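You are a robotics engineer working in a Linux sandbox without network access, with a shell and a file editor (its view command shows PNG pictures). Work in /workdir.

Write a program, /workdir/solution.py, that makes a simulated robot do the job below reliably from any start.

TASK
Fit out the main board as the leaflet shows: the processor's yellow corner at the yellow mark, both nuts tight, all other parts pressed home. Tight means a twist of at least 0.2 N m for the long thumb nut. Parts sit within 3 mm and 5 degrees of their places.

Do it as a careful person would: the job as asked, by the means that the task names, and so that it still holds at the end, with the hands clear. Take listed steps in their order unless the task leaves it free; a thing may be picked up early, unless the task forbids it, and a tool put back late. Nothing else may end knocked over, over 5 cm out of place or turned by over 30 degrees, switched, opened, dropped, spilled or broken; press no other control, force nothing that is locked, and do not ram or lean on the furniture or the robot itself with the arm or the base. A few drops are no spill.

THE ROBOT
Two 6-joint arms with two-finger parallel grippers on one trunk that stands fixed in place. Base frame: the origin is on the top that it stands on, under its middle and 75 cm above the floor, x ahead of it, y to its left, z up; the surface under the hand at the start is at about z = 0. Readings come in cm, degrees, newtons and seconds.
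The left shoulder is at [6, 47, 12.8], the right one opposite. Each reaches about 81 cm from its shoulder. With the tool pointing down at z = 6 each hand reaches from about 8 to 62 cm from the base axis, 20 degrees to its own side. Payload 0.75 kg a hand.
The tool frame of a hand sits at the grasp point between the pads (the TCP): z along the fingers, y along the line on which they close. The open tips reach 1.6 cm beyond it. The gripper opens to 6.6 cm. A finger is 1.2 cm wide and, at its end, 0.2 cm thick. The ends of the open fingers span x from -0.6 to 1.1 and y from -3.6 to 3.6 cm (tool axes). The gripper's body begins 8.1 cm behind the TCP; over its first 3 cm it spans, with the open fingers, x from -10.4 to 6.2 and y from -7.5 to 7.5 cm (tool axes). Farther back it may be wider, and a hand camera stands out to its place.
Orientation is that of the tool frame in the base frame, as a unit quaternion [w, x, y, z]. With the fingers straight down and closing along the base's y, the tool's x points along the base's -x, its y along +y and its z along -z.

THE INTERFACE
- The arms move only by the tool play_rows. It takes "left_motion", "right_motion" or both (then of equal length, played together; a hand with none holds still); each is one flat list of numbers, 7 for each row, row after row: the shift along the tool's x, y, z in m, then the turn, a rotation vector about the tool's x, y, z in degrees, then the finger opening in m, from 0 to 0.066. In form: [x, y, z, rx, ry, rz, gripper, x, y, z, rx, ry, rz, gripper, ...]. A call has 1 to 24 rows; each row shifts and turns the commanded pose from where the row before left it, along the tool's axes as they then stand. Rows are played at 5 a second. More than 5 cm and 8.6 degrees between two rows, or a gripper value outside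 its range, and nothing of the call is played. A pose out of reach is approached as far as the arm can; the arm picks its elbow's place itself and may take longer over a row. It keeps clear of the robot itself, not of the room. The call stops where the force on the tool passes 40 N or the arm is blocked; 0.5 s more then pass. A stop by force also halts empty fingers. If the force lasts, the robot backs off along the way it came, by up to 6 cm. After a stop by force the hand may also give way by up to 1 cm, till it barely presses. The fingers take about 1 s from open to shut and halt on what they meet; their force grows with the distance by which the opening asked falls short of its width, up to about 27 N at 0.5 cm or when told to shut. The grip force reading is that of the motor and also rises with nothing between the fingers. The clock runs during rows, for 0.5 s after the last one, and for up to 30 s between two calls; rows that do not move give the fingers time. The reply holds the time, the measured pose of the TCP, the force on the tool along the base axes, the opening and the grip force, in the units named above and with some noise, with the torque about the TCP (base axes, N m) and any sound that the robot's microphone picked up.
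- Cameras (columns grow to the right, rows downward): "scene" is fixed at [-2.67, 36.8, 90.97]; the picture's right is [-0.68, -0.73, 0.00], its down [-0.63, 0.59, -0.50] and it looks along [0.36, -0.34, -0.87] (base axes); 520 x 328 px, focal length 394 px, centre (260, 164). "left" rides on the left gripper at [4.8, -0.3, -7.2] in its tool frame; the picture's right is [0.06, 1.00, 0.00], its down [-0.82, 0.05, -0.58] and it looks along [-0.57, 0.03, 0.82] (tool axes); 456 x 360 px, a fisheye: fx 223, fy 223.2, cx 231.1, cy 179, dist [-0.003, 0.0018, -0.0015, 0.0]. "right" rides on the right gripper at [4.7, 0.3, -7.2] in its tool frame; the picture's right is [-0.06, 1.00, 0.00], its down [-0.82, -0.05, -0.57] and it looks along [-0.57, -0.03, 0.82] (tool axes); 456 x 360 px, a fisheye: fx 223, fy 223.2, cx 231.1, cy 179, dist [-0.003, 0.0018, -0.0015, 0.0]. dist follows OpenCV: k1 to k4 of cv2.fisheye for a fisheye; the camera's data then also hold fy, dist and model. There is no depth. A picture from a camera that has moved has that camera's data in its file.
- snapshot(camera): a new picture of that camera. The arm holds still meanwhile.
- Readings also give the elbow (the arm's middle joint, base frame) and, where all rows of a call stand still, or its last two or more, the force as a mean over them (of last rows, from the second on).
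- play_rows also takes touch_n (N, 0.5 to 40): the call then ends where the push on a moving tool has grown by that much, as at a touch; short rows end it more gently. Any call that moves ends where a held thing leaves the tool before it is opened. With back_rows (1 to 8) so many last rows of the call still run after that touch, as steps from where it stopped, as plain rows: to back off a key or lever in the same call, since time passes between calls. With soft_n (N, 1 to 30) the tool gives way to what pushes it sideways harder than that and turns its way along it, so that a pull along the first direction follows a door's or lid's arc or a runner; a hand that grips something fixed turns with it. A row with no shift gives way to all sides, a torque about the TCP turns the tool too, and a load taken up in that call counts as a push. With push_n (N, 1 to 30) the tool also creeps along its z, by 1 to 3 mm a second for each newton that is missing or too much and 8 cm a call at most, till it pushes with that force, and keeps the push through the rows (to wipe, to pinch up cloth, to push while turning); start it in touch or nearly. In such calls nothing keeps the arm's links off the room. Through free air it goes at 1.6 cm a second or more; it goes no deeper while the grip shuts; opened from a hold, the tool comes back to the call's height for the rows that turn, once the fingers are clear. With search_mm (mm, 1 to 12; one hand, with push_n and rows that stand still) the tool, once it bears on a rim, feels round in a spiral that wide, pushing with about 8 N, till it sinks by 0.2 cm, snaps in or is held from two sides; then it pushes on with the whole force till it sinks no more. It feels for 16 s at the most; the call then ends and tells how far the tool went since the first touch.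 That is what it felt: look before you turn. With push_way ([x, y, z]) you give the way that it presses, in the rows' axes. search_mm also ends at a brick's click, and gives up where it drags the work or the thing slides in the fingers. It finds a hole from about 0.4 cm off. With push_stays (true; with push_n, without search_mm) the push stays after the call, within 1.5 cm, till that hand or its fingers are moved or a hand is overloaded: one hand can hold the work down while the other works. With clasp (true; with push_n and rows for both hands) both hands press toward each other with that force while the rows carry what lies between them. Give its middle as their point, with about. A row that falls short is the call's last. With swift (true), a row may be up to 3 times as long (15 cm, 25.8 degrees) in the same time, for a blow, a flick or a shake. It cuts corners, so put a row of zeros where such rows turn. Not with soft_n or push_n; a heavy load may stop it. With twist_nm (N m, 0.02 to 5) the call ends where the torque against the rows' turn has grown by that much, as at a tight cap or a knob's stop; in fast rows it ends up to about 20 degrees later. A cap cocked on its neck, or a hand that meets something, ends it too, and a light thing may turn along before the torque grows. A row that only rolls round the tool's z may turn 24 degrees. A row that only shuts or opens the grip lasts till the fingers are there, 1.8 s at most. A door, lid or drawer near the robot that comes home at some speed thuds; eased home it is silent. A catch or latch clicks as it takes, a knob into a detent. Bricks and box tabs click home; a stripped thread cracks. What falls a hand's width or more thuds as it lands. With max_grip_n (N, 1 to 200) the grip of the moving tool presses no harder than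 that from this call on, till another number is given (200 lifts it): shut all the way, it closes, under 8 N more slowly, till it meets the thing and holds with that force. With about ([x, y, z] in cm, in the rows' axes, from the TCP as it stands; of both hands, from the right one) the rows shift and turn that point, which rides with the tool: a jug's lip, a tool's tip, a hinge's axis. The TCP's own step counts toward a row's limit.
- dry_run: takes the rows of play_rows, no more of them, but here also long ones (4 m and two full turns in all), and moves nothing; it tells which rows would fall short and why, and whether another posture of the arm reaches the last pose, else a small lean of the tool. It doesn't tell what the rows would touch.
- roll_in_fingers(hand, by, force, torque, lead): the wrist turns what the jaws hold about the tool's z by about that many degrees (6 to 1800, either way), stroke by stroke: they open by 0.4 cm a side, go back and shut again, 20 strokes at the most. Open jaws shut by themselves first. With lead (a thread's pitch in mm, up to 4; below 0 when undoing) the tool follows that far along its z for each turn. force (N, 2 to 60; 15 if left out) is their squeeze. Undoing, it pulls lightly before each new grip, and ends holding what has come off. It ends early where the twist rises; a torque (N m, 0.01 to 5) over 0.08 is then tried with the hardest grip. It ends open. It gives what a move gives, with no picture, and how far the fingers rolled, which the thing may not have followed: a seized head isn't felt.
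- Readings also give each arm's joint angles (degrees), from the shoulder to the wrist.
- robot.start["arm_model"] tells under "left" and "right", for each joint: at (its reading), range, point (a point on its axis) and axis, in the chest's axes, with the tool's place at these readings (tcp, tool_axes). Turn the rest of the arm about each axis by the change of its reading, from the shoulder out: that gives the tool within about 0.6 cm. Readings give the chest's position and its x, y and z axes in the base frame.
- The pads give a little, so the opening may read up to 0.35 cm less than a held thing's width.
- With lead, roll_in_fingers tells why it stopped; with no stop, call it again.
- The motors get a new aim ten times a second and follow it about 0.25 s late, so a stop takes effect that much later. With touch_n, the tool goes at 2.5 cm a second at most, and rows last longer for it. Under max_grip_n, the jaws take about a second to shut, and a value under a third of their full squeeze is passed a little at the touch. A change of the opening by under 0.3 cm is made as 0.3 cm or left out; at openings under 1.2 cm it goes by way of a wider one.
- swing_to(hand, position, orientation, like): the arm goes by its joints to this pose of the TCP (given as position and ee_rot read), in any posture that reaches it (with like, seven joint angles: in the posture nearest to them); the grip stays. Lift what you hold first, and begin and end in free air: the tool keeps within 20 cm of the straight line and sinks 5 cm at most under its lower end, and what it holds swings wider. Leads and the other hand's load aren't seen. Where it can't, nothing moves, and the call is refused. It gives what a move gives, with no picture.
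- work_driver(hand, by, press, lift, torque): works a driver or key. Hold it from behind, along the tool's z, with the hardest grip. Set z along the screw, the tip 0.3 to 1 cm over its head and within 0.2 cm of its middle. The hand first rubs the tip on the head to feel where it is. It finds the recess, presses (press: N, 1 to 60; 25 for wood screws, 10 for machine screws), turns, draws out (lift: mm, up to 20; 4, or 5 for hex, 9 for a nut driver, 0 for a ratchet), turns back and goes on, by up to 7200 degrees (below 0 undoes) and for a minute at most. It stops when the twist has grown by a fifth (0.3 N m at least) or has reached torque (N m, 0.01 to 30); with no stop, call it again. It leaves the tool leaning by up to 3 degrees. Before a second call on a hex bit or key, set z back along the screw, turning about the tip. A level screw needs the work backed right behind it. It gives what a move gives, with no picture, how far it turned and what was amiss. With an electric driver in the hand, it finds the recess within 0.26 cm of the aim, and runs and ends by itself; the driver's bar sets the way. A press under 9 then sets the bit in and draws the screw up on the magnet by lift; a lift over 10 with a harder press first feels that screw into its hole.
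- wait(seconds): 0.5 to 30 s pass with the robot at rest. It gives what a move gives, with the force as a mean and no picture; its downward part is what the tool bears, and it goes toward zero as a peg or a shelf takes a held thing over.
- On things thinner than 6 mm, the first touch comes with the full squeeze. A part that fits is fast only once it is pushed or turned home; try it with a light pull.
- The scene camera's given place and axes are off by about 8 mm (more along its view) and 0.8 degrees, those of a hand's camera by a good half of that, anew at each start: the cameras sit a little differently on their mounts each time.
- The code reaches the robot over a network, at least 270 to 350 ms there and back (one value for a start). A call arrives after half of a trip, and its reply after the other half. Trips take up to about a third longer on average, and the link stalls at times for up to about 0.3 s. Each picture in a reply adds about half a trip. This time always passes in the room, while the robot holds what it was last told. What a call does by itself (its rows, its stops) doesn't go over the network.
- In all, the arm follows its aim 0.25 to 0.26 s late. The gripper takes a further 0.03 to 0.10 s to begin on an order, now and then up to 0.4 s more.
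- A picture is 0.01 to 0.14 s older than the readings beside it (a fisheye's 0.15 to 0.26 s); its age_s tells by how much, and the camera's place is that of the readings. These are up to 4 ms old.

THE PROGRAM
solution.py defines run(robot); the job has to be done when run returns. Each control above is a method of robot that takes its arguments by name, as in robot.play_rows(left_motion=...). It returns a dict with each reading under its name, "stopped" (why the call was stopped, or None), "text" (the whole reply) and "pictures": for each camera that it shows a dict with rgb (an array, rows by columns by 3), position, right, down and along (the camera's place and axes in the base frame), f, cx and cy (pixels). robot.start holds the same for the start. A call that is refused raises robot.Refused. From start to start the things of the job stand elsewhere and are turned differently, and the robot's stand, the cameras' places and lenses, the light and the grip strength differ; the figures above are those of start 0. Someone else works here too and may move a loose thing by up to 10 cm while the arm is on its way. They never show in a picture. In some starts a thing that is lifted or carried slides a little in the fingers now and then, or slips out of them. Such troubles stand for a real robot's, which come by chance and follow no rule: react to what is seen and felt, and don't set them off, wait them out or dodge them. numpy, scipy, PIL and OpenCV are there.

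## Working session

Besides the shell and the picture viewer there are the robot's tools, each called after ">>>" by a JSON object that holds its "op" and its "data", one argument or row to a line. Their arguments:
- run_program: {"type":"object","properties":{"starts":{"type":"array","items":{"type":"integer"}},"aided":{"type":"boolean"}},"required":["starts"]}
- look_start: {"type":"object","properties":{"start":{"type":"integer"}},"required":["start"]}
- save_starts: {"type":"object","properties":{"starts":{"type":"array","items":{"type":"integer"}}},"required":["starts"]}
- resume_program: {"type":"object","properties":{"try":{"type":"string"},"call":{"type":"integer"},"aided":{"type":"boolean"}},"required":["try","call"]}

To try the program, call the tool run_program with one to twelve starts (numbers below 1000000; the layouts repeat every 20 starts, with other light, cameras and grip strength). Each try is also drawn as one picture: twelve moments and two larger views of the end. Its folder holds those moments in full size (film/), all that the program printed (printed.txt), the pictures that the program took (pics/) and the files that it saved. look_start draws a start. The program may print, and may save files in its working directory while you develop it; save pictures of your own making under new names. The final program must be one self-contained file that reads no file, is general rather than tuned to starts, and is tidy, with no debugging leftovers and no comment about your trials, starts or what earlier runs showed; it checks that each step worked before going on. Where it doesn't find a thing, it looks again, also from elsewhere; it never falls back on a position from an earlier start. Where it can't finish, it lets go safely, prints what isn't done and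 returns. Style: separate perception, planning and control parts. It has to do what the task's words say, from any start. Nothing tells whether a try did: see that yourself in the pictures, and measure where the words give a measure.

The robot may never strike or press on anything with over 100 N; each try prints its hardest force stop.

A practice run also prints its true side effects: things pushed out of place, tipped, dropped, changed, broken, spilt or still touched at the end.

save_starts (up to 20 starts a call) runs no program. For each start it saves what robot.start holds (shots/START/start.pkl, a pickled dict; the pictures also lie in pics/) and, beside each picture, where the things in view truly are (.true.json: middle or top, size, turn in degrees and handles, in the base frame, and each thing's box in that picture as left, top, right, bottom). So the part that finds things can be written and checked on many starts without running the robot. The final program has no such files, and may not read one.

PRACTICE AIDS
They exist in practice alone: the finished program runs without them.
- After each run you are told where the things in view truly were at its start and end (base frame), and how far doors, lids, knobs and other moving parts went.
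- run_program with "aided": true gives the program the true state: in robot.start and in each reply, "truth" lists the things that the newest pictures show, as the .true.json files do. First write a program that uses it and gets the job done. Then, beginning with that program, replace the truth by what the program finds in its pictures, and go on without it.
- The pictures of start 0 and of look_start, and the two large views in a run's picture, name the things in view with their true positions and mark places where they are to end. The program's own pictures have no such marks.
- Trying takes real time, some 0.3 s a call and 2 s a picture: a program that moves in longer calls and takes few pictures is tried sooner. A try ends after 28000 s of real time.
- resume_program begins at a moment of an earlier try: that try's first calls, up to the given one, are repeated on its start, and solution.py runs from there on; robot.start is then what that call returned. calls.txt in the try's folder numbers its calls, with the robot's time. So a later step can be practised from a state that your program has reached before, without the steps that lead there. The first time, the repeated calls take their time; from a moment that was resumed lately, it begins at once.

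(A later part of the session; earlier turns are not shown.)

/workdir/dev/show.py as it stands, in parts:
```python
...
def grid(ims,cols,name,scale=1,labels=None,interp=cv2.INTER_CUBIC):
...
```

```bash
cd /workdir; cat runs/034_start216/printed.txt | cut -c1-150 | head -30; tail -32 runs/034_start216/calls.txt; cat src/j_room*; cat src/f_scene*
```

```text
white plug: the part is not where it should be
fan: the part did not go into its socket
fan: the part is not where it should be
fan: cannot reshape array of size 31500 into shape (225,)
fan: cannot reshape array of size 31500 into shape (225,)
fan: cannot reshape array of size 31500 into shape (225,)
fan: cannot reshape array of size 31500 into shape (225,)
fan: cannot reshape array of size 31500 into shape (225,)
fan: cannot reshape array of size 31500 into shape (225,)
fan: cannot reshape array of size 31500 into shape (225,)
fan: cannot reshape array of size 31500 into shape (225,)
fan: cannot reshape array of size 31500 into shape (225,)
fan: cannot reshape array of size 31500 into shape (225,)
fan: cannot reshape array of size 31500 into shape (225,)
fan: cannot reshape array of size 31500 into shape (225,)
fan: cannot reshape array of size 31500 into shape (225,)
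fan: cannot reshape array of size 31500 into shape (225,)
fan: cannot reshape array of size 31500 into shape (225,)
fan: cannot reshape array of size 31500 into shape (225,)
fan: cannot reshape array of size 31500 into shape (225,)
fan: cannot reshape array of size 31500 into shape (225,)
Not done: fan, first memory module, second memory module, red card, green card
595 1561.4 s play_rows
596 1567.1 s play_rows
597 1570.5 s play_rows
598 1572.6 s play_rows
599 1573.0 s snapshot
600 1575.7 s play_rows
601 1576.0 s snapshot
602 1580.7 s play_rows
603 1583.8 s play_rows
604 1584.3 s snapshot
605 1585.0 s snapshot
606 1589.2 s play_rows
607 1593.0 s play_rows
608 1593.4 s snapshot
609 1595.4 s play_rows
610 1597.1 s play_rows
611 1598.6 s play_rows
612 1599.9 s play_rows
613 1605.7 s play_rows
614 1609.2 s play_rows
615 1609.6 s snapshot
616 1612.0 s play_rows
617 1614.3 s play_rows
618 1614.7 s snapshot
619 1617.2 s play_rows
620 1617.6 s snapshot
621 1621.4 s play_rows
622 1621.8 s snapshot
623 1627.2 s play_rows
624 1630.2 s play_rows
625 1630.6 s snapshot
626 1638.5 s play_rows
# ======================================================================================
# Planning: free space, routes and viewpoints
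# ======================================================================================

# Up to this height, things that have been moved may stand anywhere.
STRAYS = 3.8


def hand_points():
    """Points on the hand's skin: place with the fingers shut, the way each moves as they open, and its grade of margin."""
    rows = []
    for back in (0, 0.3, 0.6, 1.0, 1.5, 2.1, 2.8, 3.6, 4.6, 5.8, 7.0, 8.2, 9.2):
        x0, x1, y0, y1 = (np.interp(back, TIP[2] - FINGER[:, 0], FINGER[:, k]) for k in range(1, 5))
        grade = 1 + np.searchsorted([1.2, 3.0, 5.0], back)
        rows += [(x, s * y, TIP[2] - back, s, grade) for x in np.linspace(x0, x1, 5) for y in (y0, y1) for s in (-1, 1)]
    rows = np.array(rows + [(*point, 0, 5) for point in Solid(HAND_BODY, 2.4).points], np.float32)
    return rows[:, :3], rows[:, 3], rows[:, 4].astype(int)


HAND_POINTS, HAND_SIDES, HAND_GRADES = hand_points()


def skin(poses, openings):
    """The hand's points for an array of tool poses with their openings."""
    poses = poses.astype(np.float32)
    points = HAND_POINTS @ np.swapaxes(poses[:, :3, :3], 1, 2) + poses[:, None, :3, 3]
    half = np.broadcast_to(openings, len(poses)).astype(np.float32) / 2
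    return points + (half[:, None] * HAND_SIDES)[..., None] * poses[:, None, :3, 1]


class Room:
    """The heights of what is in the way, widened by several grades of margin."""

    MARGINS = np.array([0, 0.1, 0.2, 0.4, 0.7, 1.2, 1.8, 2.4])

    def __init__(self, scene, without=None):
        levels = [np.maximum(np.maximum(scene.heights(without), scene.clutter), scene.blanket)]
        for step in np.round(np.diff(self.MARGINS) / CELL).astype(int):
            levels.append(cv2.dilate(levels[-1], cv2.getStructuringElement(cv2.MORPH_ELLIPSE, (2 * step + 1,) * 2)))
        self.levels = np.array(levels)

    def gap(self, points, grades, floor=0.0):
        """How high each point is above what lies within its margin, and above a floor."""
        return points[..., 2] - np.maximum(self.levels[(grades, *cell_of(points))], floor)

    def hand_gap(self, poses, openings, wider=0, floor=0.0):
        gaps = [(self.gap(skin(poses[k:k + 500], np.broadcast_to(openings, len(poses))[k:k + 500]), HAND_GRADES + wider, floor)
                 - 0.6 * self.MARGINS[HAND_GRADES - 1]).min(1) for k in range(0, len(poses), 500)]
        return np.concatenate(gaps + [[]])

    def opening_for(self, tool, grasp, most):
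        """How far the fingers should open round a part, with the tool at a pose: by the most leeway that there is room for."""
        for leeway, wider in ((1.8, 1), (1.3, 1), (LEEWAY, 0)):
            if leeway <= most and self.hand_gap(tool[None], grasp.openings(leeway), wider)[0] > 0:
                return grasp.openings(leeway)[0]
        return grasp.openings(SCANT)[0]

    def in_sight(self, eyes, target, beyond):
        """Whether lines from the eyes to a target stay free till they are within a given distance of it."""
        lines = target + unit(eyes - target)[:, None] * np.linspace(beyond, beyond + 10, 40)[:, None]
        return self.gap(lines, 1).min(1) > 0


def between_postures(path, step=0.03):
    return np.vstack([np.linspace(a, b, 2 + int(np.abs((b - a) * [1, 1, 1, 0.5, 0.5, 0.25]).max() / step))[1:]
                      for a, b in zip(path, path[1:])])


def route(eyes, room, side, start, goal, opening, load=None):
    """Postures that lead from start to goal, with the arm raised at the shoulder as far as is needed.

    load: the points, in the tool's frame, of what the hand holds."""
    def gaps(postures):
        poses = eyes.tool(side, postures)
        gap = room.hand_gap(poses, opening, 2, STRAYS)
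        if load is not None:
            gap = np.minimum(gap, room.gap(load @ np.swapaxes(poses[:, :3, :3], 1, 2) + poses[:, None, :3, 3], 4, STRAYS).min(1))
        return gap

    def lifts(q):
        raised = q - np.radians([0, 2, 4, 7, 11, 16, 23, 32])[:, None] * np.eye(6)[1]
        return list(raised[gaps(raised) > 1.0]) or [raised[-1]]

    best, best_gap = None, -np.inf
    ups, downs = lifts(start), lifts(goal)
    for k in range(max(len(ups), len(downs))):
        up, down = ups[min(k, len(ups) - 1)], downs[min(k, len(downs) - 1)]
        gap = gaps(between_postures([up, down])).min()
        if gap > best_gap:
            best, best_gap = [up, down, goal], gap
        if gap > 1.0:
            break
    return best


def viewpoint(eyes, room, side, start, target, distance, taken, rng, steep=0.6, size=2.0):
    """A posture from which the hand's camera sees the target, near to start and from a way not yet taken, or None."""
    count, mount = 1500, eyes.calibration.mount(side)
    poses = np.tile(np.eye(4), (count, 1, 1))
    lean = Rotation.from_rotvec(np.c_[rng.normal(0, 0.45, (count, 2)), np.zeros(count)]).as_matrix()
    poses[:, :3, :3] = lean @ about(2, rng.uniform(-np.pi, np.pi, count)) @ DOWN
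    sight = unit(np.c_[rng.uniform(-0.2, 0.2, count), rng.uniform(-0.4, -0.1, count), np.ones(count)]) @ mount[:3, :3].T
    ranges = distance * rng.uniform(0.95, 1.35, count)
    poses[:, :3, 3] = target - np.einsum("nij,nj->ni", poses[:, :3, :3], mount[:3, 3] + sight * ranges[:, None])
    postures, cameras = eyes.posture(side, poses), (poses @ mount)[:, :3, 3]
    ways = unit(cameras - target)
    usable = np.flatnonzero((eyes.calibration.chains[side].margin(postures) > 4) & (ways[:, 2] > 0.35))
    usable = usable[(room.hand_gap(poses[usable], WIDEST, 2, STRAYS) > 1.2) & room.in_sight(cameras[usable], target, size)]
    if not len(usable):
        return None
    novelty = np.min([np.linalg.norm(ways - way, axis=1) for way in taken] + [np.full(count, 0.9)], axis=0)
    score = novelty + steep * ways[:, 2] - ranges / distance - 0.08 * np.abs(postures - start).max(1)
    return postures[usable[score[usable].argmax()]]
# ======================================================================================
# Perception: what stands where
# ======================================================================================

CELL, CORNER, CELLS = 0.1, np.array([-36.0, -56.0]), (740, 1120)


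def cell_of(points):
    index = ((points[..., :2] - CORNER) / CELL + 0.5).astype(np.int32)
    return np.clip(index[..., 0], 0, CELLS[0] - 1), np.clip(index[..., 1], 0, CELLS[1] - 1)


def raise_heights(heights, solid, M):
    """Draws the top of a solid into a map of heights."""
    for piece in solid.pieces:
        corners, normals = apply(M, piece.corners), piece.normals @ M[:3, :3].T
        (i0, j0), (i1, j1) = cell_of(corners.min(0)), cell_of(corners.max(0))
        x, y = CORNER[0] + CELL * np.arange(i0, i1 + 1)[:, None], CORNER[1] + CELL * np.arange(j0, j1 + 1)
        top, bottom = np.full((len(x), len(y)), corners[:, 2].max()), np.full((len(x), len(y)), -1e3)
        for normal, offset in zip(normals, piece.offsets + normals @ M[:3, 3] + 0.01):
            z = (offset - normal[0] * x - normal[1] * y) / (normal[2] if abs(normal[2]) > 1e-5 else 1e-5)
            top, bottom = (top, np.maximum(bottom, z)) if normal[2] < -1e-5 else (np.minimum(top, z), bottom)
        window = heights[i0:i1 + 1, j0:j1 + 1]
        window[:] = np.where(top >= bottom, np.maximum(window, top), window)
    return heights


class Tints:
    """Pixels as brightness and two hues, ready to be compared with colours."""

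    def __init__(self, rgb):
        self.level, self.a, self.b = np.moveaxis(rgb @ OPPONENT.T.astype(np.float32), -1, 0)
        clipped = np.maximum(rgb.max(-1) - 225, 0)
        self.weight = (2.5 + 0.01 * self.level + 0.075 * np.hypot(self.a, self.b) + 0.1 * clipped) ** -2

    def unlike(self, colour, darkest=0.4):
        """Squared error of each pixel against a colour, in any light from darkest on and with some sheen."""
        level, a, b = np.moveaxis(np.asarray(colour, np.float32) @ OPPONENT.T.astype(np.float32), -1, 0)
        light = (level * self.level / 400 + (a * self.a + b * self.b) * self.weight) / (level ** 2 / 400 + (a * a + b * b) * self.weight)
        light = np.clip(light, darkest, 1.2)
        sheen = self.level - light * level
        return (sheen / np.where(sheen > 0, 22, 10)) ** 2 + ((self.a - light * a) ** 2 + (self.b - light * b) ** 2) * self.weight


@dataclass(eq=False)
class Part:
    """What is known of a part.

    pose: None while it is missing. place: where to look for it. views: those taken since it last moved.
    hints: poses that it may well have. ghosts: places where it seemed to be, and the fingers met nothing.
    sure: its pose is beyond doubt. alarms: how often it was wrongly thought to have left that pose.
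    fast: it has been snapped or screwed home. misses: how often it has missed its seat. step: the step that it has done."""
    kind: Kind
    pose: np.ndarray = None
    place: np.ndarray = None
    views: list = field(default_factory=list)
    hints: dict = field(default_factory=dict)
    ghosts: list = field(default_factory=list)
    sure: bool = False
    alarms: int = 0
    fast: bool = False
    misses: int = 0
    step: str = None

    def middle(self):
        return apply(self.pose, self.kind.middle())

    def doubt(self):
        """Notes that the part may have moved."""
        self.place, self.views, self.sure = self.middle(), [], False

    def lose(self):
        self.doubt()
        self.place[2], self.hints["last"], self.pose = min(self.place[2], BOARD_TOP), self.pose, None


class Scene:
    """The parts, and the heights of everything else that a hand could meet."""

    def __init__(self):
        self.parts = [Part(kind) for _, kind, _ in STEPS]
        self.mat, self.kit = np.eye(4), KIT
        self.floor = raise_heights(np.zeros(CELLS, np.float32), KIT, np.eye(4))
        self.open_ground = cv2.dilate((self.floor[::5, ::5] > 0).astype(np.uint8), np.ones((21, 21))) > 0
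        self.blanket = 7.0
        self.clutter = self.clutter_heights()

    def bodies(self, without=None):
        return [(part.kind.solid, part.pose) for part in self.parts if part.pose is not None and part is not without]

    def surroundings(self, without=None):
        return [(self.kit, np.eye(4))] + self.bodies(without) + GROUND

    def slide(self, D):
        """Moves everything by D but the board and what stands on it."""
        self.mat = D @ self.mat
        self.kit = kit_with(self.mat)
        self.floor = raise_heights(np.zeros(CELLS, np.float32), self.kit, np.eye(4))
        for part in self.parts:
            if part.pose is not None and (np.abs(part.middle()[:2]) > BOARD.high[:2]).any():
                part.pose, part.views = D @ part.pose, [replace(view, pose=D @ view.pose) for view in part.views]

    def supports(self, without=None):
        """The heights of what a part could rest on."""
        return cv2.erode(self.heights(without), np.ones((3, 3)))

    def clutter_heights(self):
        """Wherever a wide patch of ground is not known to be open, something is taken to stand.

        Before the mat that is the leaflet's stand, steep in front and sheer at its sides; beyond the mat's ends it is a heap."""
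        closed = cv2.morphologyEx((~self.open_ground).astype(np.uint8), cv2.MORPH_OPEN, np.ones((19, 19)))
        stand = 1.8 * cv2.distanceTransform(np.repeat(closed, 8, axis=1), cv2.DIST_L2, 5)[:, 4::8] * 5 * CELL
        heap = closed * np.minimum(3.5 + cv2.distanceTransform(closed, cv2.DIST_L2, 5) * 5 * CELL, 14)
        beyond = np.abs(CORNER[1] + CELL * np.arange(2, CELLS[1], 5)) > 37
        return cv2.resize(np.where(beyond, heap, np.minimum(stand, 26)), CELLS[::-1])

    def map_ground(self, views, base):
        """Marks as open the ground where the views show bare table; the robot's base stands at the given pose."""
        x, y = (CORNER[k] + CELL * np.arange(2, CELLS[k], 5) for k in (0, 1))
        ground = np.dstack(np.meshgrid(x, y, [0.0], indexing="ij"))
        votes = np.zeros(ground.shape[:2])
        for view in views:
            pixels = view.project(ground)
            near = np.linalg.norm(ground - view.pose[:3, 3], axis=-1) < 2.6 * view.pose[2, 3]
            bare = view.shows(pixels) & near & (Tints(view.sample(pixels)).unlike(TABLE, 0.55) < 9)
            votes += cv2.morphologyEx(bare.astype(np.uint8), cv2.MORPH_OPEN, np.ones((3, 3)))
        mat = cv2.dilate((self.floor[2::5, 2::5] > 0).astype(np.uint8), np.ones((5, 5))) > 0
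        patches = cv2.connectedComponents(((votes > 0) | mat).astype(np.uint8), connectivity=4)[1]
        self.open_ground = patches == patches[mat][0]
        self.blanket, self.clutter = 0.0, raise_heights(self.clutter_heights(), STANDS, base)

    def heights(self, without=None):
        heights = self.floor.copy()
        for solid, M in self.bodies(without):
            raise_heights(heights, solid, M)
        return heights
```

```bash
cd /workdir; sed -n 140,390p src/g_finding*
```

```text
            way = (np.einsum("ni,nij->nj", eye - middles, R) @ looks.WAYS.T).argmax(1)
            local = looks.points[way] @ (np.swapaxes(R, 1, 2) @ axes).astype(np.float32) + ((middles - eye) @ axes)[:, None]
            scale = np.linalg.norm(self.place - eye) * (self.SIZE - 1) / (2 * self.half) / local[..., 2]
            i, j = (np.clip(local[..., k] * scale + self.SIZE / 2, 0, self.SIZE - 1).astype(np.int32) for k in (0, 1))
            found = found + weight * looks.areas[way] * maps[looks.colours[way], i, j].mean(1)
        return found


def distinct(kind, R, order, count, degrees):
    """The first few of the ordered rotations that differ from each other, however the part is turned about."""
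    chosen, free = [], np.ones(len(R), bool)
    while free[order].any() and len(chosen) < count:
        chosen.append(order[free[order].argmax()])
        for S in kind.symmetries():
            free &= np.einsum("nij,ij->n", R, R[chosen[-1]] @ S[:3, :3]) < 1 + 2 * np.cos(np.radians(degrees))
    return chosen


def rough_poses(kind, patches, heights, rng):
    """A few different poses near the patches' place that explain the colours best."""
    looks = patches.looks

    def judge(R, middles, settle):
        outline = looks.outline @ np.swapaxes(R, 1, 2) + middles[:, None]
        afloat = (outline[..., 2] - heights[cell_of(outline)]).min(1)
        middles[:, 2] -= afloat * settle
        afloat = afloat * (1 - settle)
        return patches.score(R, middles) - looks.areas.mean() * np.maximum(0.15 * (afloat - 0.1), -0.5 * (afloat + 0.1)).clip(0)

    count = 2400
    upright = np.vstack([SQUARE_TURNS[rng.integers(0, 24, count // 4)], rng.choice(all_rests(kind), 3 * count // 4)])
    R = about(2, rng.uniform(0, 2 * np.pi, count)) @ upright
    R[::2] = Rotation.from_rotvec(rng.normal(0, 0.3, (count // 2, 3))).as_matrix() @ R[::2]
    middles = patches.place + rng.normal(0, 0.12 * looks.radius + 0.1, (count, 3))
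    scores = judge(R, middles, np.ones(count))
    for keep, size in ((24, 1.0), (24, 0.8), (16, 0.6), (16, 0.45), (10, 0.35), (10, 0.25), (6, 0.18), (6, 0.12)):
        chosen, tries = distinct(kind, R, np.argsort(-scores), keep, 25), 700 // keep
        R, middles = np.repeat(R[chosen], tries, 0), np.repeat(middles[chosen], tries, 0)
        change = rng.normal(0, size, (len(R), 6)) * (rng.random((len(R), 6)) < 0.6) * (np.arange(len(R)) % tries > 0)[:, None]
        R = Rotation.from_rotvec(0.2 * change[:, 3:]).as_matrix() @ R
        middles = middles + (0.1 * looks.radius + 0.1) * change[:, :3]
        scores = judge(R, middles, (np.arange(len(R)) % 2).astype(float))
    chosen = [k for k in distinct(kind, R, np.argsort(-scores), 6, 25) if scores[k] > 0.7 * scores.max() > 0]
    return [pose(R[k], middles[k] - R[k] @ kind.middle()) for k in chosen]


class Canvas:
    """What a view shows round one place, to be compared with drawings of the known bodies."""

    TONES = OPPONENT / np.array([[9.0], [6], [7]])

    def __init__(self, view, place, half, bodies):
        self.eye, pixel = view.pose[:3, 3], view.distance(place) / view.lens.f[0]
        self.count = int(np.clip(2.4 * half / pixel, 32, 72))
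        self.step = 2 * half / (self.count - 1)
        points = square(place, facing(unit(place - self.eye)), half, self.count)
        pixels, self.rays = view.project(points), unit(points - self.eye).reshape(-1, 3)
        soft = cv2.GaussianBlur(view.rgb, (0, 0), max(0.3, 0.6 * self.step / pixel))
        self.free = view.shows(pixels).ravel()
        self.seen = view.sample(pixels, soft).reshape(-1, 3)[self.free] @ self.TONES.T
        self.blur, self.behind = np.hypot(1.1 * pixel, 0.6 * self.step), cast(bodies, self.eye, self.rays)

    def soften(self, layers, cm):
        layers = layers.reshape(self.count, self.count, -1).astype(np.float32)
        return cv2.GaussianBlur(layers, (0, 0), cm / self.step).reshape(len(self.rays), -1)

    def drawing(self, hits, own):
        """The picture to expect with a part on the own pixels, and the ways in which light, shade and sheen may change it, and how far."""
        colour = np.where(own[:, None], hits.colour, self.behind.colour)
        normal = np.where(own[:, None], hits.normal, self.behind.normal)
        tone, ramps = colour @ self.TONES.T, np.indices((self.count,) * 2).reshape(2, -1) / self.count - 0.5
        shades = [self.soften(own, cm)[:, 0] for cm in (0.2, 0.55)]
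        ways = [tone * (~own * k)[:, None] for k in (*ramps, *shades, normal[:, 2] - 1)]
        extents, surfaces = [0.3, 0.3, 0.8, 0.8, 0.3], colour @ [1, 256, 65536] * np.where(own, -1, 1)
        for surface in np.unique(surfaces):
            on = surfaces == surface
            if on.sum() > 5:
                slants = (normal - normal[on].mean(0)).T if surface < 0 else []
                ways += [on[:, None] * self.TONES.sum(1)] + [tone * (on * k)[:, None] for k in (1, *slants)]
                extents += [25, 0.3] + [0.35] * len(slants)
        layers = self.soften(np.stack([tone * (0.7 + 0.3 * normal[:, 2:3])] + ways, 2), self.blur).reshape(len(own), 3, -1)[self.free]
        return layers[..., 0], layers[..., 1:], np.array(extents)

    def misfits(self, hits, own):
        """How far each pixel is from the drawing in the light that fits best, and how unlikely that light is."""
        expected, ways, extents = self.drawing(hits, own)
        sizes = np.abs(ways).sum(1)
        stiffness = (0.3 * (sizes > 0.01 * sizes.max(0)).sum(0) + 1) / extents ** 2
        rest, errors = self.seen - expected, np.zeros(len(expected))
        for _ in range(3):
            weighted = (ways / (1 + errors / 4)[:, None, None]).reshape(-1, len(extents))
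            light = np.linalg.solve(weighted.T @ ways.reshape(weighted.shape) + np.diag(stiffness), weighted.T @ rest.ravel())
            errors = ((rest - ways @ light) ** 2).sum(1)
        return 4 * np.log1p(errors / 4), stiffness @ light ** 2

    def explained(self, solid, M):
        """The share of the misfit at its place that goes away when a solid is drawn in, and the area of the solid in sight."""
        hits = cast([(solid, M)], self.eye, self.rays)
        own = (hits.body == 0) & (hits.depth < self.behind.depth + 0.4)
        if own[self.free].sum() < 10:
            return 0.0, 0.0
        near = self.soften(own, 0.25)[self.free, 0] > 0.05
        before, after = (errors[near].sum() + cost for errors, cost in (self.misfits(hits, on) for on in (own & False, own)))
        return max(1 - after / before, -0.5), own[self.free].sum() * self.step ** 2


def likeness(kind, M, views, bodies):
    """How much better the views are explained with a part in a pose than without it, up to 1."""
    middle = apply(M, kind.middle())
    shares, areas = np.transpose([Canvas(view, middle, looks_of(kind).radius + 0.8, bodies).explained(kind.solid, M) for view in views])
    weights = areas / np.square([view.distance(middle) for view in views])
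    return shares @ weights / (weights.sum() + 1e-9)


@dataclass
class Sighting:
    """A pose that a part may have, and how well its edges and its looks bear it out, each up to 1.

    lead: by how much it beats the poses that it could be mistaken for."""
    kind: Kind
    pose: np.ndarray
    edges: float = 0.0
    likeness: float = 0.0
    resting: bool = False
    lead: float = 0.0

    def middle(self):
        return apply(self.pose, self.kind.middle())

    def merit(self):
        return self.edges + self.likeness + 0.05 * self.resting

    def clear(self):
        return self.merit() > 1.1 and self.lead > 0.1


def settled(kind, M, heights):
    """The nearest pose in which the part rests on the level ground under it, and the information that resting gives."""
    up, ups = M[2, :3], all_rests(kind)[:, 2]
    free = [Z]
    if kind.rolls():
        ups[:, :2] = np.linalg.norm(ups[:, :2], axis=1, keepdims=True) * unit(up[:2])
        free += [unit(M[:3, 2] * [1, 1, 0])] if abs(up[2]) < 0.9 else []
    R, middle = between(M[:3, :3] @ ups[(ups @ up).argmax()], Z) @ M[:3, :3], apply(M, kind.middle())
    outline = looks_of(kind).outline @ R.T + middle
    middle[2] += np.median(heights[cell_of(outline)]) - outline[:, 2].min()
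    information = spread([0.3, 0.3, 0.03], 0.7)
    information[3:, 3:] *= np.eye(3) - 0.995 * np.transpose(free) @ free
    return pose(R, middle - R @ kind.middle()), information


def rivals(kind, M):
    """The other poses in which the bulk of the part would take up the same room."""
    bulk = max(kind.solid.pieces, key=lambda piece: np.ptp(piece.corners, axis=0).prod())
    size = np.ptp(bulk.corners, axis=0)
    R = SQUARE_TURNS[(np.abs(np.abs(SQUARE_TURNS) @ size - size) < 0.25).all(1)]
    return [M @ pose(R[k], bulk.centre - R[k] @ bulk.centre) for k in distinct(kind, R, np.argsort(-np.trace(R, 0, 1, 2)), 8, 25)[1:]]


class Judge:
    """Weighs poses of a part against a set of views."""

    def __init__(self, kind, views, bodies, heights):
        self.kind, self.views, self.bodies, self.heights = kind, views, bodies, heights

    def refine(self, M, information, reaches):
        """Fits a pose to the edges; one that floats or sinks into its ground is worth less."""
        fit = fit_pose(self.views, self.kind.solid, M, self.bodies, spread(0.3, 8) if information is None else information, reaches)
        outline = apply(fit.pose, looks_of(self.kind).outline + self.kind.middle())
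        gaps = outline[:, 2] - self.heights[cell_of(outline)]
        worth = 0.5 if np.quantile(gaps, 0.1) < -0.3 else 0.8 if gaps.min() > 0.6 else 1
        return Sighting(self.kind, fit.pose, worth * fit.match, resting=information is not None)

    def ranked(self, poses, reaches, least=0.0):
        """What the poses lead to, left free or made to rest, the best first."""
        found = [self.refine(*start, reaches) for M in poses for start in ((M, None), settled(self.kind, M, self.heights))]
        found = sorted(found, key=lambda sighting: -sighting.edges)
        found = [sighting for sighting in found[:5] if sighting.edges >= max(found[0].edges - 0.2, least)]
        for sighting in found:
            sighting.likeness = likeness(self.kind, sighting.pose, self.views[:3], self.bodies)
        return sorted(found, key=lambda sighting: -sighting.merit())

    def best(self, poses, trust=0.0):
        """The best sighting that some rough poses lead to, or None. A rival has to be better by more than trust."""
        found = self.ranked(poses, (5, 4, 3, 2, 2)) if self.views else []
        if not found or found[0].merit() < 0.5:
            return found[0] if found else None
        found += self.ranked([sighting.pose for sighting in found[:2]], (4, 3, 2, 2))
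        best = max(found, key=Sighting.merit)
        found += self.ranked(rivals(self.kind, best.pose), (5, 4, 3, 2, 2), best.edges - 0.35)
        best = max(found, key=lambda sighting: sighting.merit() + trust * (sighting is best))
        best.lead = best.merit() + trust - max([s.merit() for s in found if self.kind.askew(s.pose, best.pose) > 50] + [0])
        return best


def sight(kind, place, views, bodies, heights, rng):
    """The best sighting of a kind of part near a place, or None."""
    views = best_views(views, place, 5)
    packed = [shift(p) @ pose(turn(Z, a)) for p in kind.packed if np.linalg.norm(p + kind.middle() - place) < 0.1
              for a in range(0, 360 // min(kind.turns, 4), 90 if kind is PROCESSOR else 180)]
    return Judge(kind, views, bodies, heights).best(packed or (views and rough_poses(kind, Patches(kind, place, views, bodies), heights, rng)))


def overlaps(sighting, bodies):
    inner = 0.8 * (sighting.kind.solid.points - sighting.kind.middle()) + sighting.kind.middle()
    return any((solid.clearance(apply(inv(M) @ sighting.pose, inner)) < 0).mean() > 0.15 for solid, M in bodies)


def sightings(scene, part, chart, views, rng):
    """Sightings of a part: at its hints, at the places made for it, and where the chart shows its colour."""
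    kind, known = part.kind, scene.bodies()
    bodies, heights = scene.surroundings(), scene.supports()
    for M in part.hints.values():
        yield Judge(kind, best_views(views, apply(M, kind.middle()), 5), bodies, heights).best([M])
    for place in itertools.chain([p + kind.middle() for p in kind.packed], chart.places(kind, known, 5)):
        yield sight(kind, place, views, bodies, heights, rng)


def find_parts(scene, parts, views, rng, least=0.75, shunned=()):
    """Places those of the parts that the views show with the least merit; big ones first, as they hide others.

    For the rest, it notes where to look closer. Sightings at the shunned places count for less."""
    missing = sorted(parts, key=lambda part: -looks_of(part.kind).areas.mean())
    chart = Chart(scene, views, list({part.kind: None for part in missing}))
    for part in missing:
        best, top = None, 0.4
        for found in filter(None, sightings(scene, part, chart, views, rng)):
            merit = found.merit() * 0.75 ** sum(np.linalg.norm(ghost - found.middle()) < 0.7 for ghost in (*part.ghosts, *shunned))
            if merit > top and not overlaps(found, scene.bodies()):
                best, top = found, merit
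            if top > 1.25 and best.clear():
                break
        if best:
            part.place = best.middle()
        if top > least:
            part.pose, part.views = best.pose, best_views(views, part.place, 4)
            part.sure = best.clear() and sum(view.distance(part.place) < 32 for view in part.views) > 1
            part.alarms *= "last" in part.hints and np.linalg.norm(part.hints["last"][:3, 3] - part.pose[:3, 3]) < 0.5


def find_several(scene, parts, views, rng):
    """Places the parts that show plainly before the others, so that none of these can claim their places."""
    for least in (1.1, 0.75):
        missing = [part for part in parts if part.pose is None]
        if missing:
            find_parts(scene, missing, views, rng, least)
```

```bash
cd /workdir; ls runs/034_start216/pics/*.png | tail -16; ls runs/034_start210/pics/*.png | sed -n 17,26p; cat dev/show.py | head -30; sed -n 575,596p runs/034_start216/calls.txt
```

```text
runs/034_start216/pics/587_right.png
runs/034_start216/pics/596_right.png
runs/034_start216/pics/640_right.png
runs/034_start216/pics/642_right.png
runs/034_start216/pics/648_right.png
runs/034_start216/pics/650_right.png
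runs/034_start216/pics/656_right.png
runs/034_start216/pics/658_right.png
runs/034_start216/pics/662_right.png
runs/034_start216/pics/663_left.png
runs/034_start216/pics/666_right.png
runs/034_start216/pics/673_right.png
runs/034_start216/pics/676_right.png
runs/034_start216/pics/678_right.png
runs/034_start216/pics/680_right.png
runs/034_start216/pics/683_right.png
runs/034_start210/pics/040_right.png
runs/034_start210/pics/042_right.png
runs/034_start210/pics/045_right.png
runs/034_start210/pics/047_right.png
runs/034_start210/pics/050_right.png
runs/034_start210/pics/052_right.png
runs/034_start210/pics/055_right.png
runs/034_start210/pics/062_right.png
runs/034_start210/pics/067_right.png
runs/034_start210/pics/069_right.png
import numpy as np, cv2, pickle
def load(run): return pickle.load(open(f'/workdir/runs/{run}/log.pkl','rb'))
def snaps(log): return [e for e in log if e[0]=='snap']
def grid(ims,cols,name,scale=1,labels=None,interp=cv2.INTER_CUBIC):
    ims=[cv2.resize(np.ascontiguousarray(i),None,fx=scale,fy=scale,interpolation=interp) if scale!=1 else np.ascontiguousarray(i).copy() for i in ims]
    h=max(i.shape[0] for i in ims); w=max(i.shape[1] for i in ims); rows=-(-len(ims)//cols)
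    M=np.zeros((rows*h,cols*w,3),np.uint8)
    for k,i in enumerate(ims):
        if i.ndim==2: i=np.dstack([i]*3)
        i=np.clip(i,0,255).astype(np.uint8).copy()
        cv2.putText(i,str(labels[k] if labels else k),(3,13),0,0.45,(255,0,0),1)
        M[k//cols*h:k//cols*h+i.shape[0],k%cols*w:k%cols*w+i.shape[1]]=i
    cv2.imwrite(f'/workdir/v/{name}.png',M[...,::-1])
def lookat(c,X,half=2.0,n=240,up=(0,0,1),interp=cv2.INTER_CUBIC):
    """virtual pinhole crop around X"""
    X=np.asarray(X,float); a=X-c.M[:3,3]; a/=np.linalg.norm(a); u=np.array(up,float)
    if abs(a@u)>0.97: u=np.array([1.,0,0])
    r=np.cross(a,u); r/=np.linalg.norm(r); d=np.cross(a,r); g=np.linspace(-half,half,n)
    P=X+g[None,:,None]*r+g[:,None,None]*d; uv=c.proj(P).astype(np.float32)
    return cv2.remap(c.rgb,uv[...,0],uv[...,1],interp)
575 1517.9 s play_rows
576 1519.6 s play_rows
577 1525.3 s play_rows
578 1530.0 s play_rows
579 1531.1 s swing_to
580 1532.8 s play_rows
581 1534.4 s play_rows
582 1536.4 s play_rows
583 1536.8 s snapshot
584 1542.5 s play_rows
585 1542.9 s snapshot
586 1545.2 s play_rows
587 1546.7 s play_rows
588 1548.0 s play_rows
589 1549.8 s play_rows
590 1551.9 s play_rows
591 1552.2 s snapshot
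592 1556.9 s play_rows
593 1557.3 s snapshot
594 1559.7 s play_rows
595 1561.4 s play_rows
596 1567.1 s play_rows
```

```bash
cd /workdir/dev; cat > pp.py <<'EOF'
import sys,glob,cv2
from show import grid
ims=[];labels=[]
for a in sys.argv[1:]:
    run,ns=a.split(':'); d=glob.glob(f'/workdir/runs/{run}*')[0]; fs=sorted(glob.glob(d+'/pics/*.png'))
    num=lambda f:int(f.split('/')[-1].split('_')[0])
    for n in ns.split(','):
        if '-' in n: lo,hi=map(int,n.split('-')); sel=[f for f in fs if lo<=num(f)<=hi]
        else: sel=[min(fs,key=lambda f:abs(num(f)-int(n)))]
        ims+=[cv2.imread(f)[...,::-1].copy() for f in sel]; labels+=[f.split('/')[-1] for f in sel]
grid(ims[:16],min(4,len(ims)),'a',labels=labels); print(len(ims))
EOF
python3 pp.py 034_start216:640-683
```

```text
14
```

View /workdir/v/a.png

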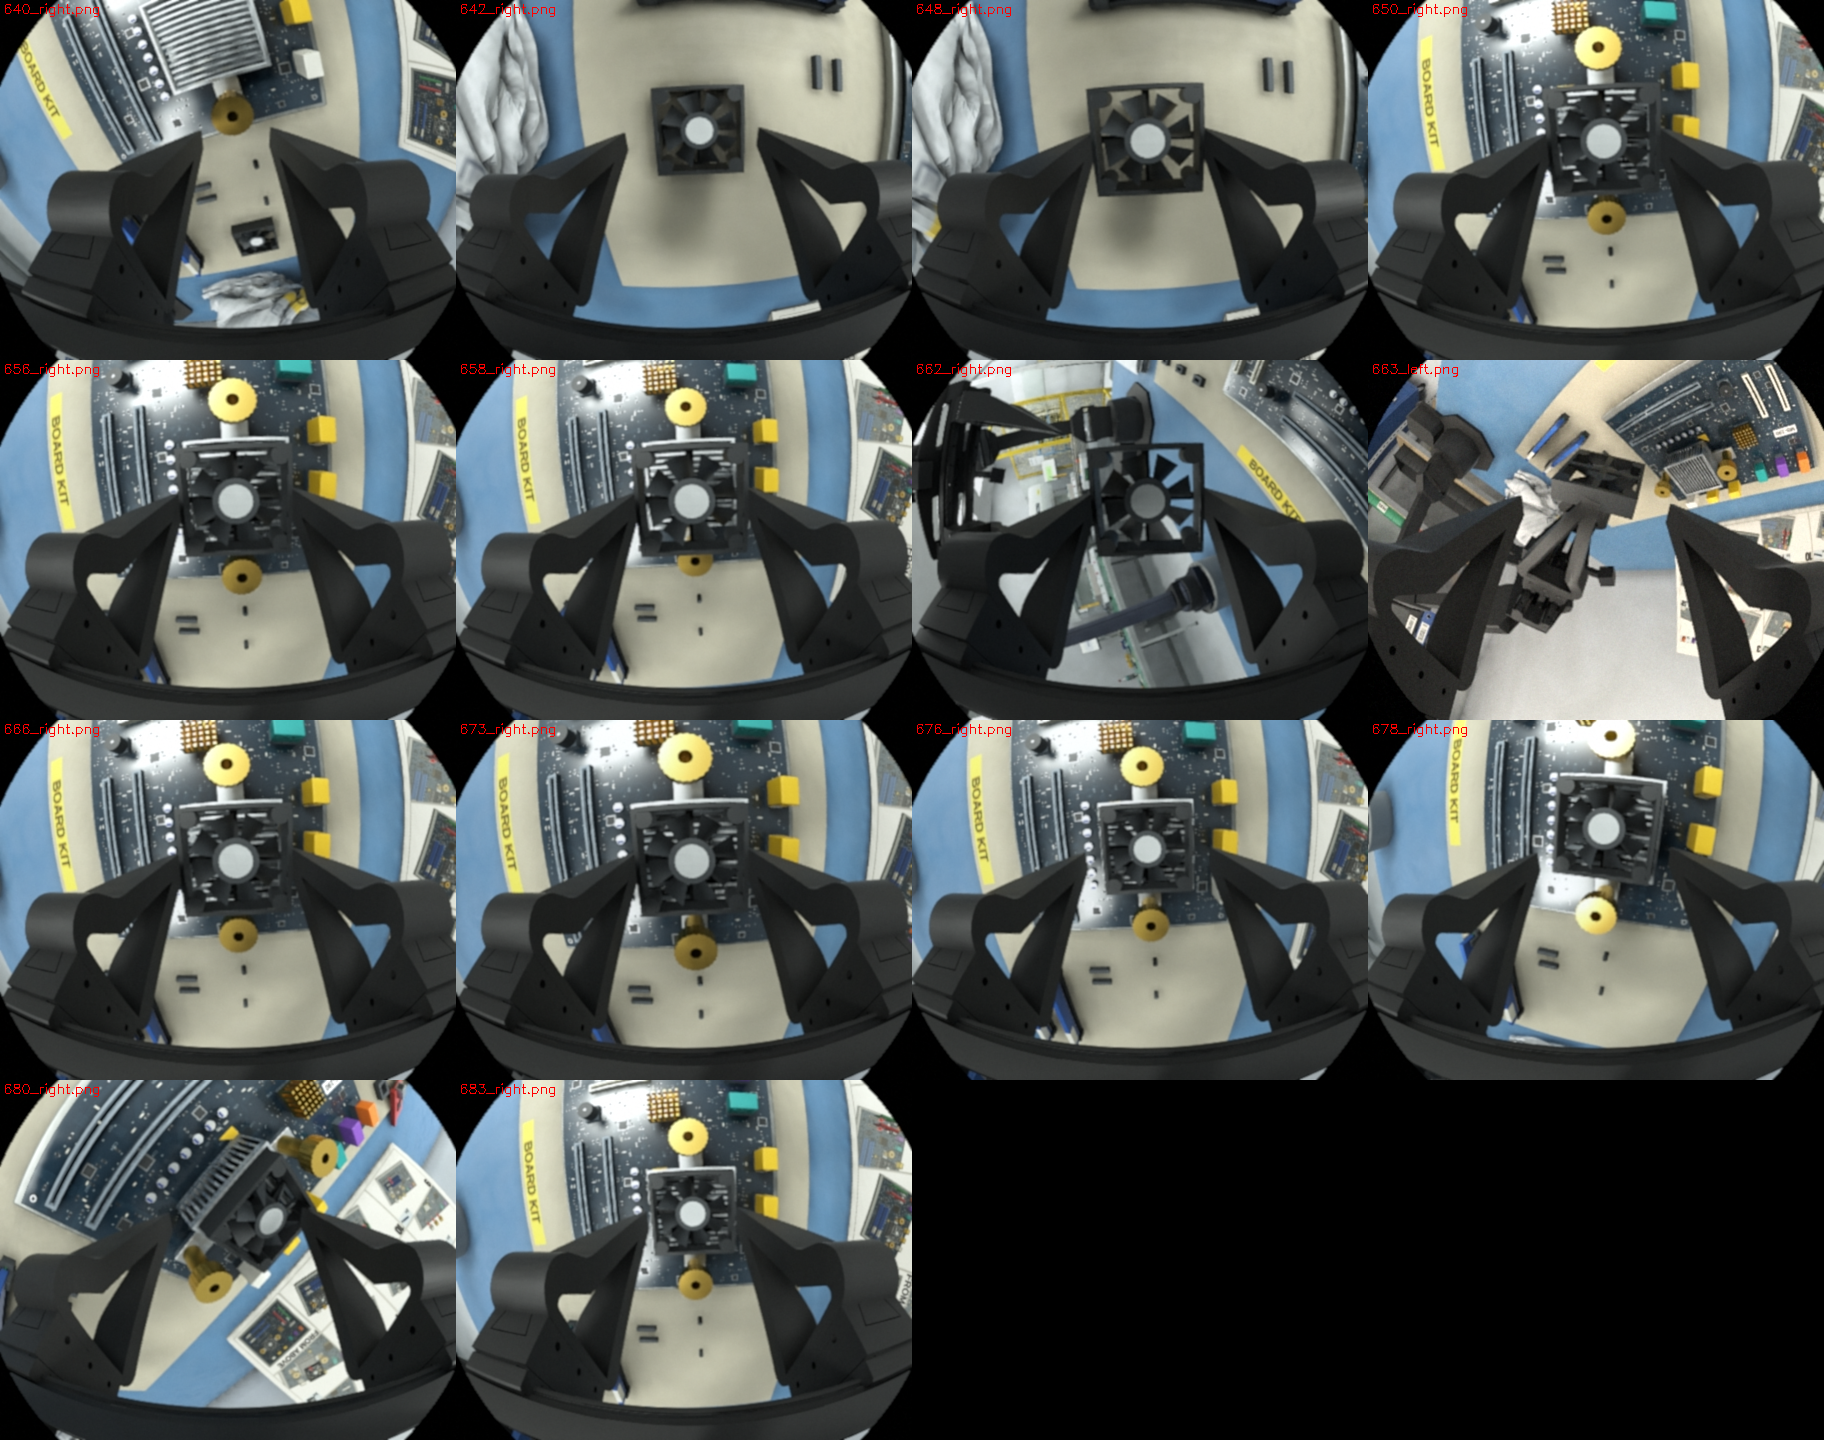

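```bash
cd /workdir/dev; python3 pp.py 034_start210:50-85; cat ../runs/034_start210/calls.txt | sed -n 1,3p; ls ../runs/034_start210/ ../runs/034_start210/film
```

```text
10
1 1.0 s swing_to
2 2.1 s swing_to
3 4.6 s play_rows
../runs/034_start210/:
calls.txt
film
film.png
pics
printed.txt
solution.py

../runs/034_start210/film:
00_0s.png
01_149s.png
02_438s.png
03_1356s.png
04_2077s.png
05_3152s.png
06_4309s.png
07_5301s.png
08_6513s.png
09_8884s.png
10_10913s.png
11_12987s.png
```

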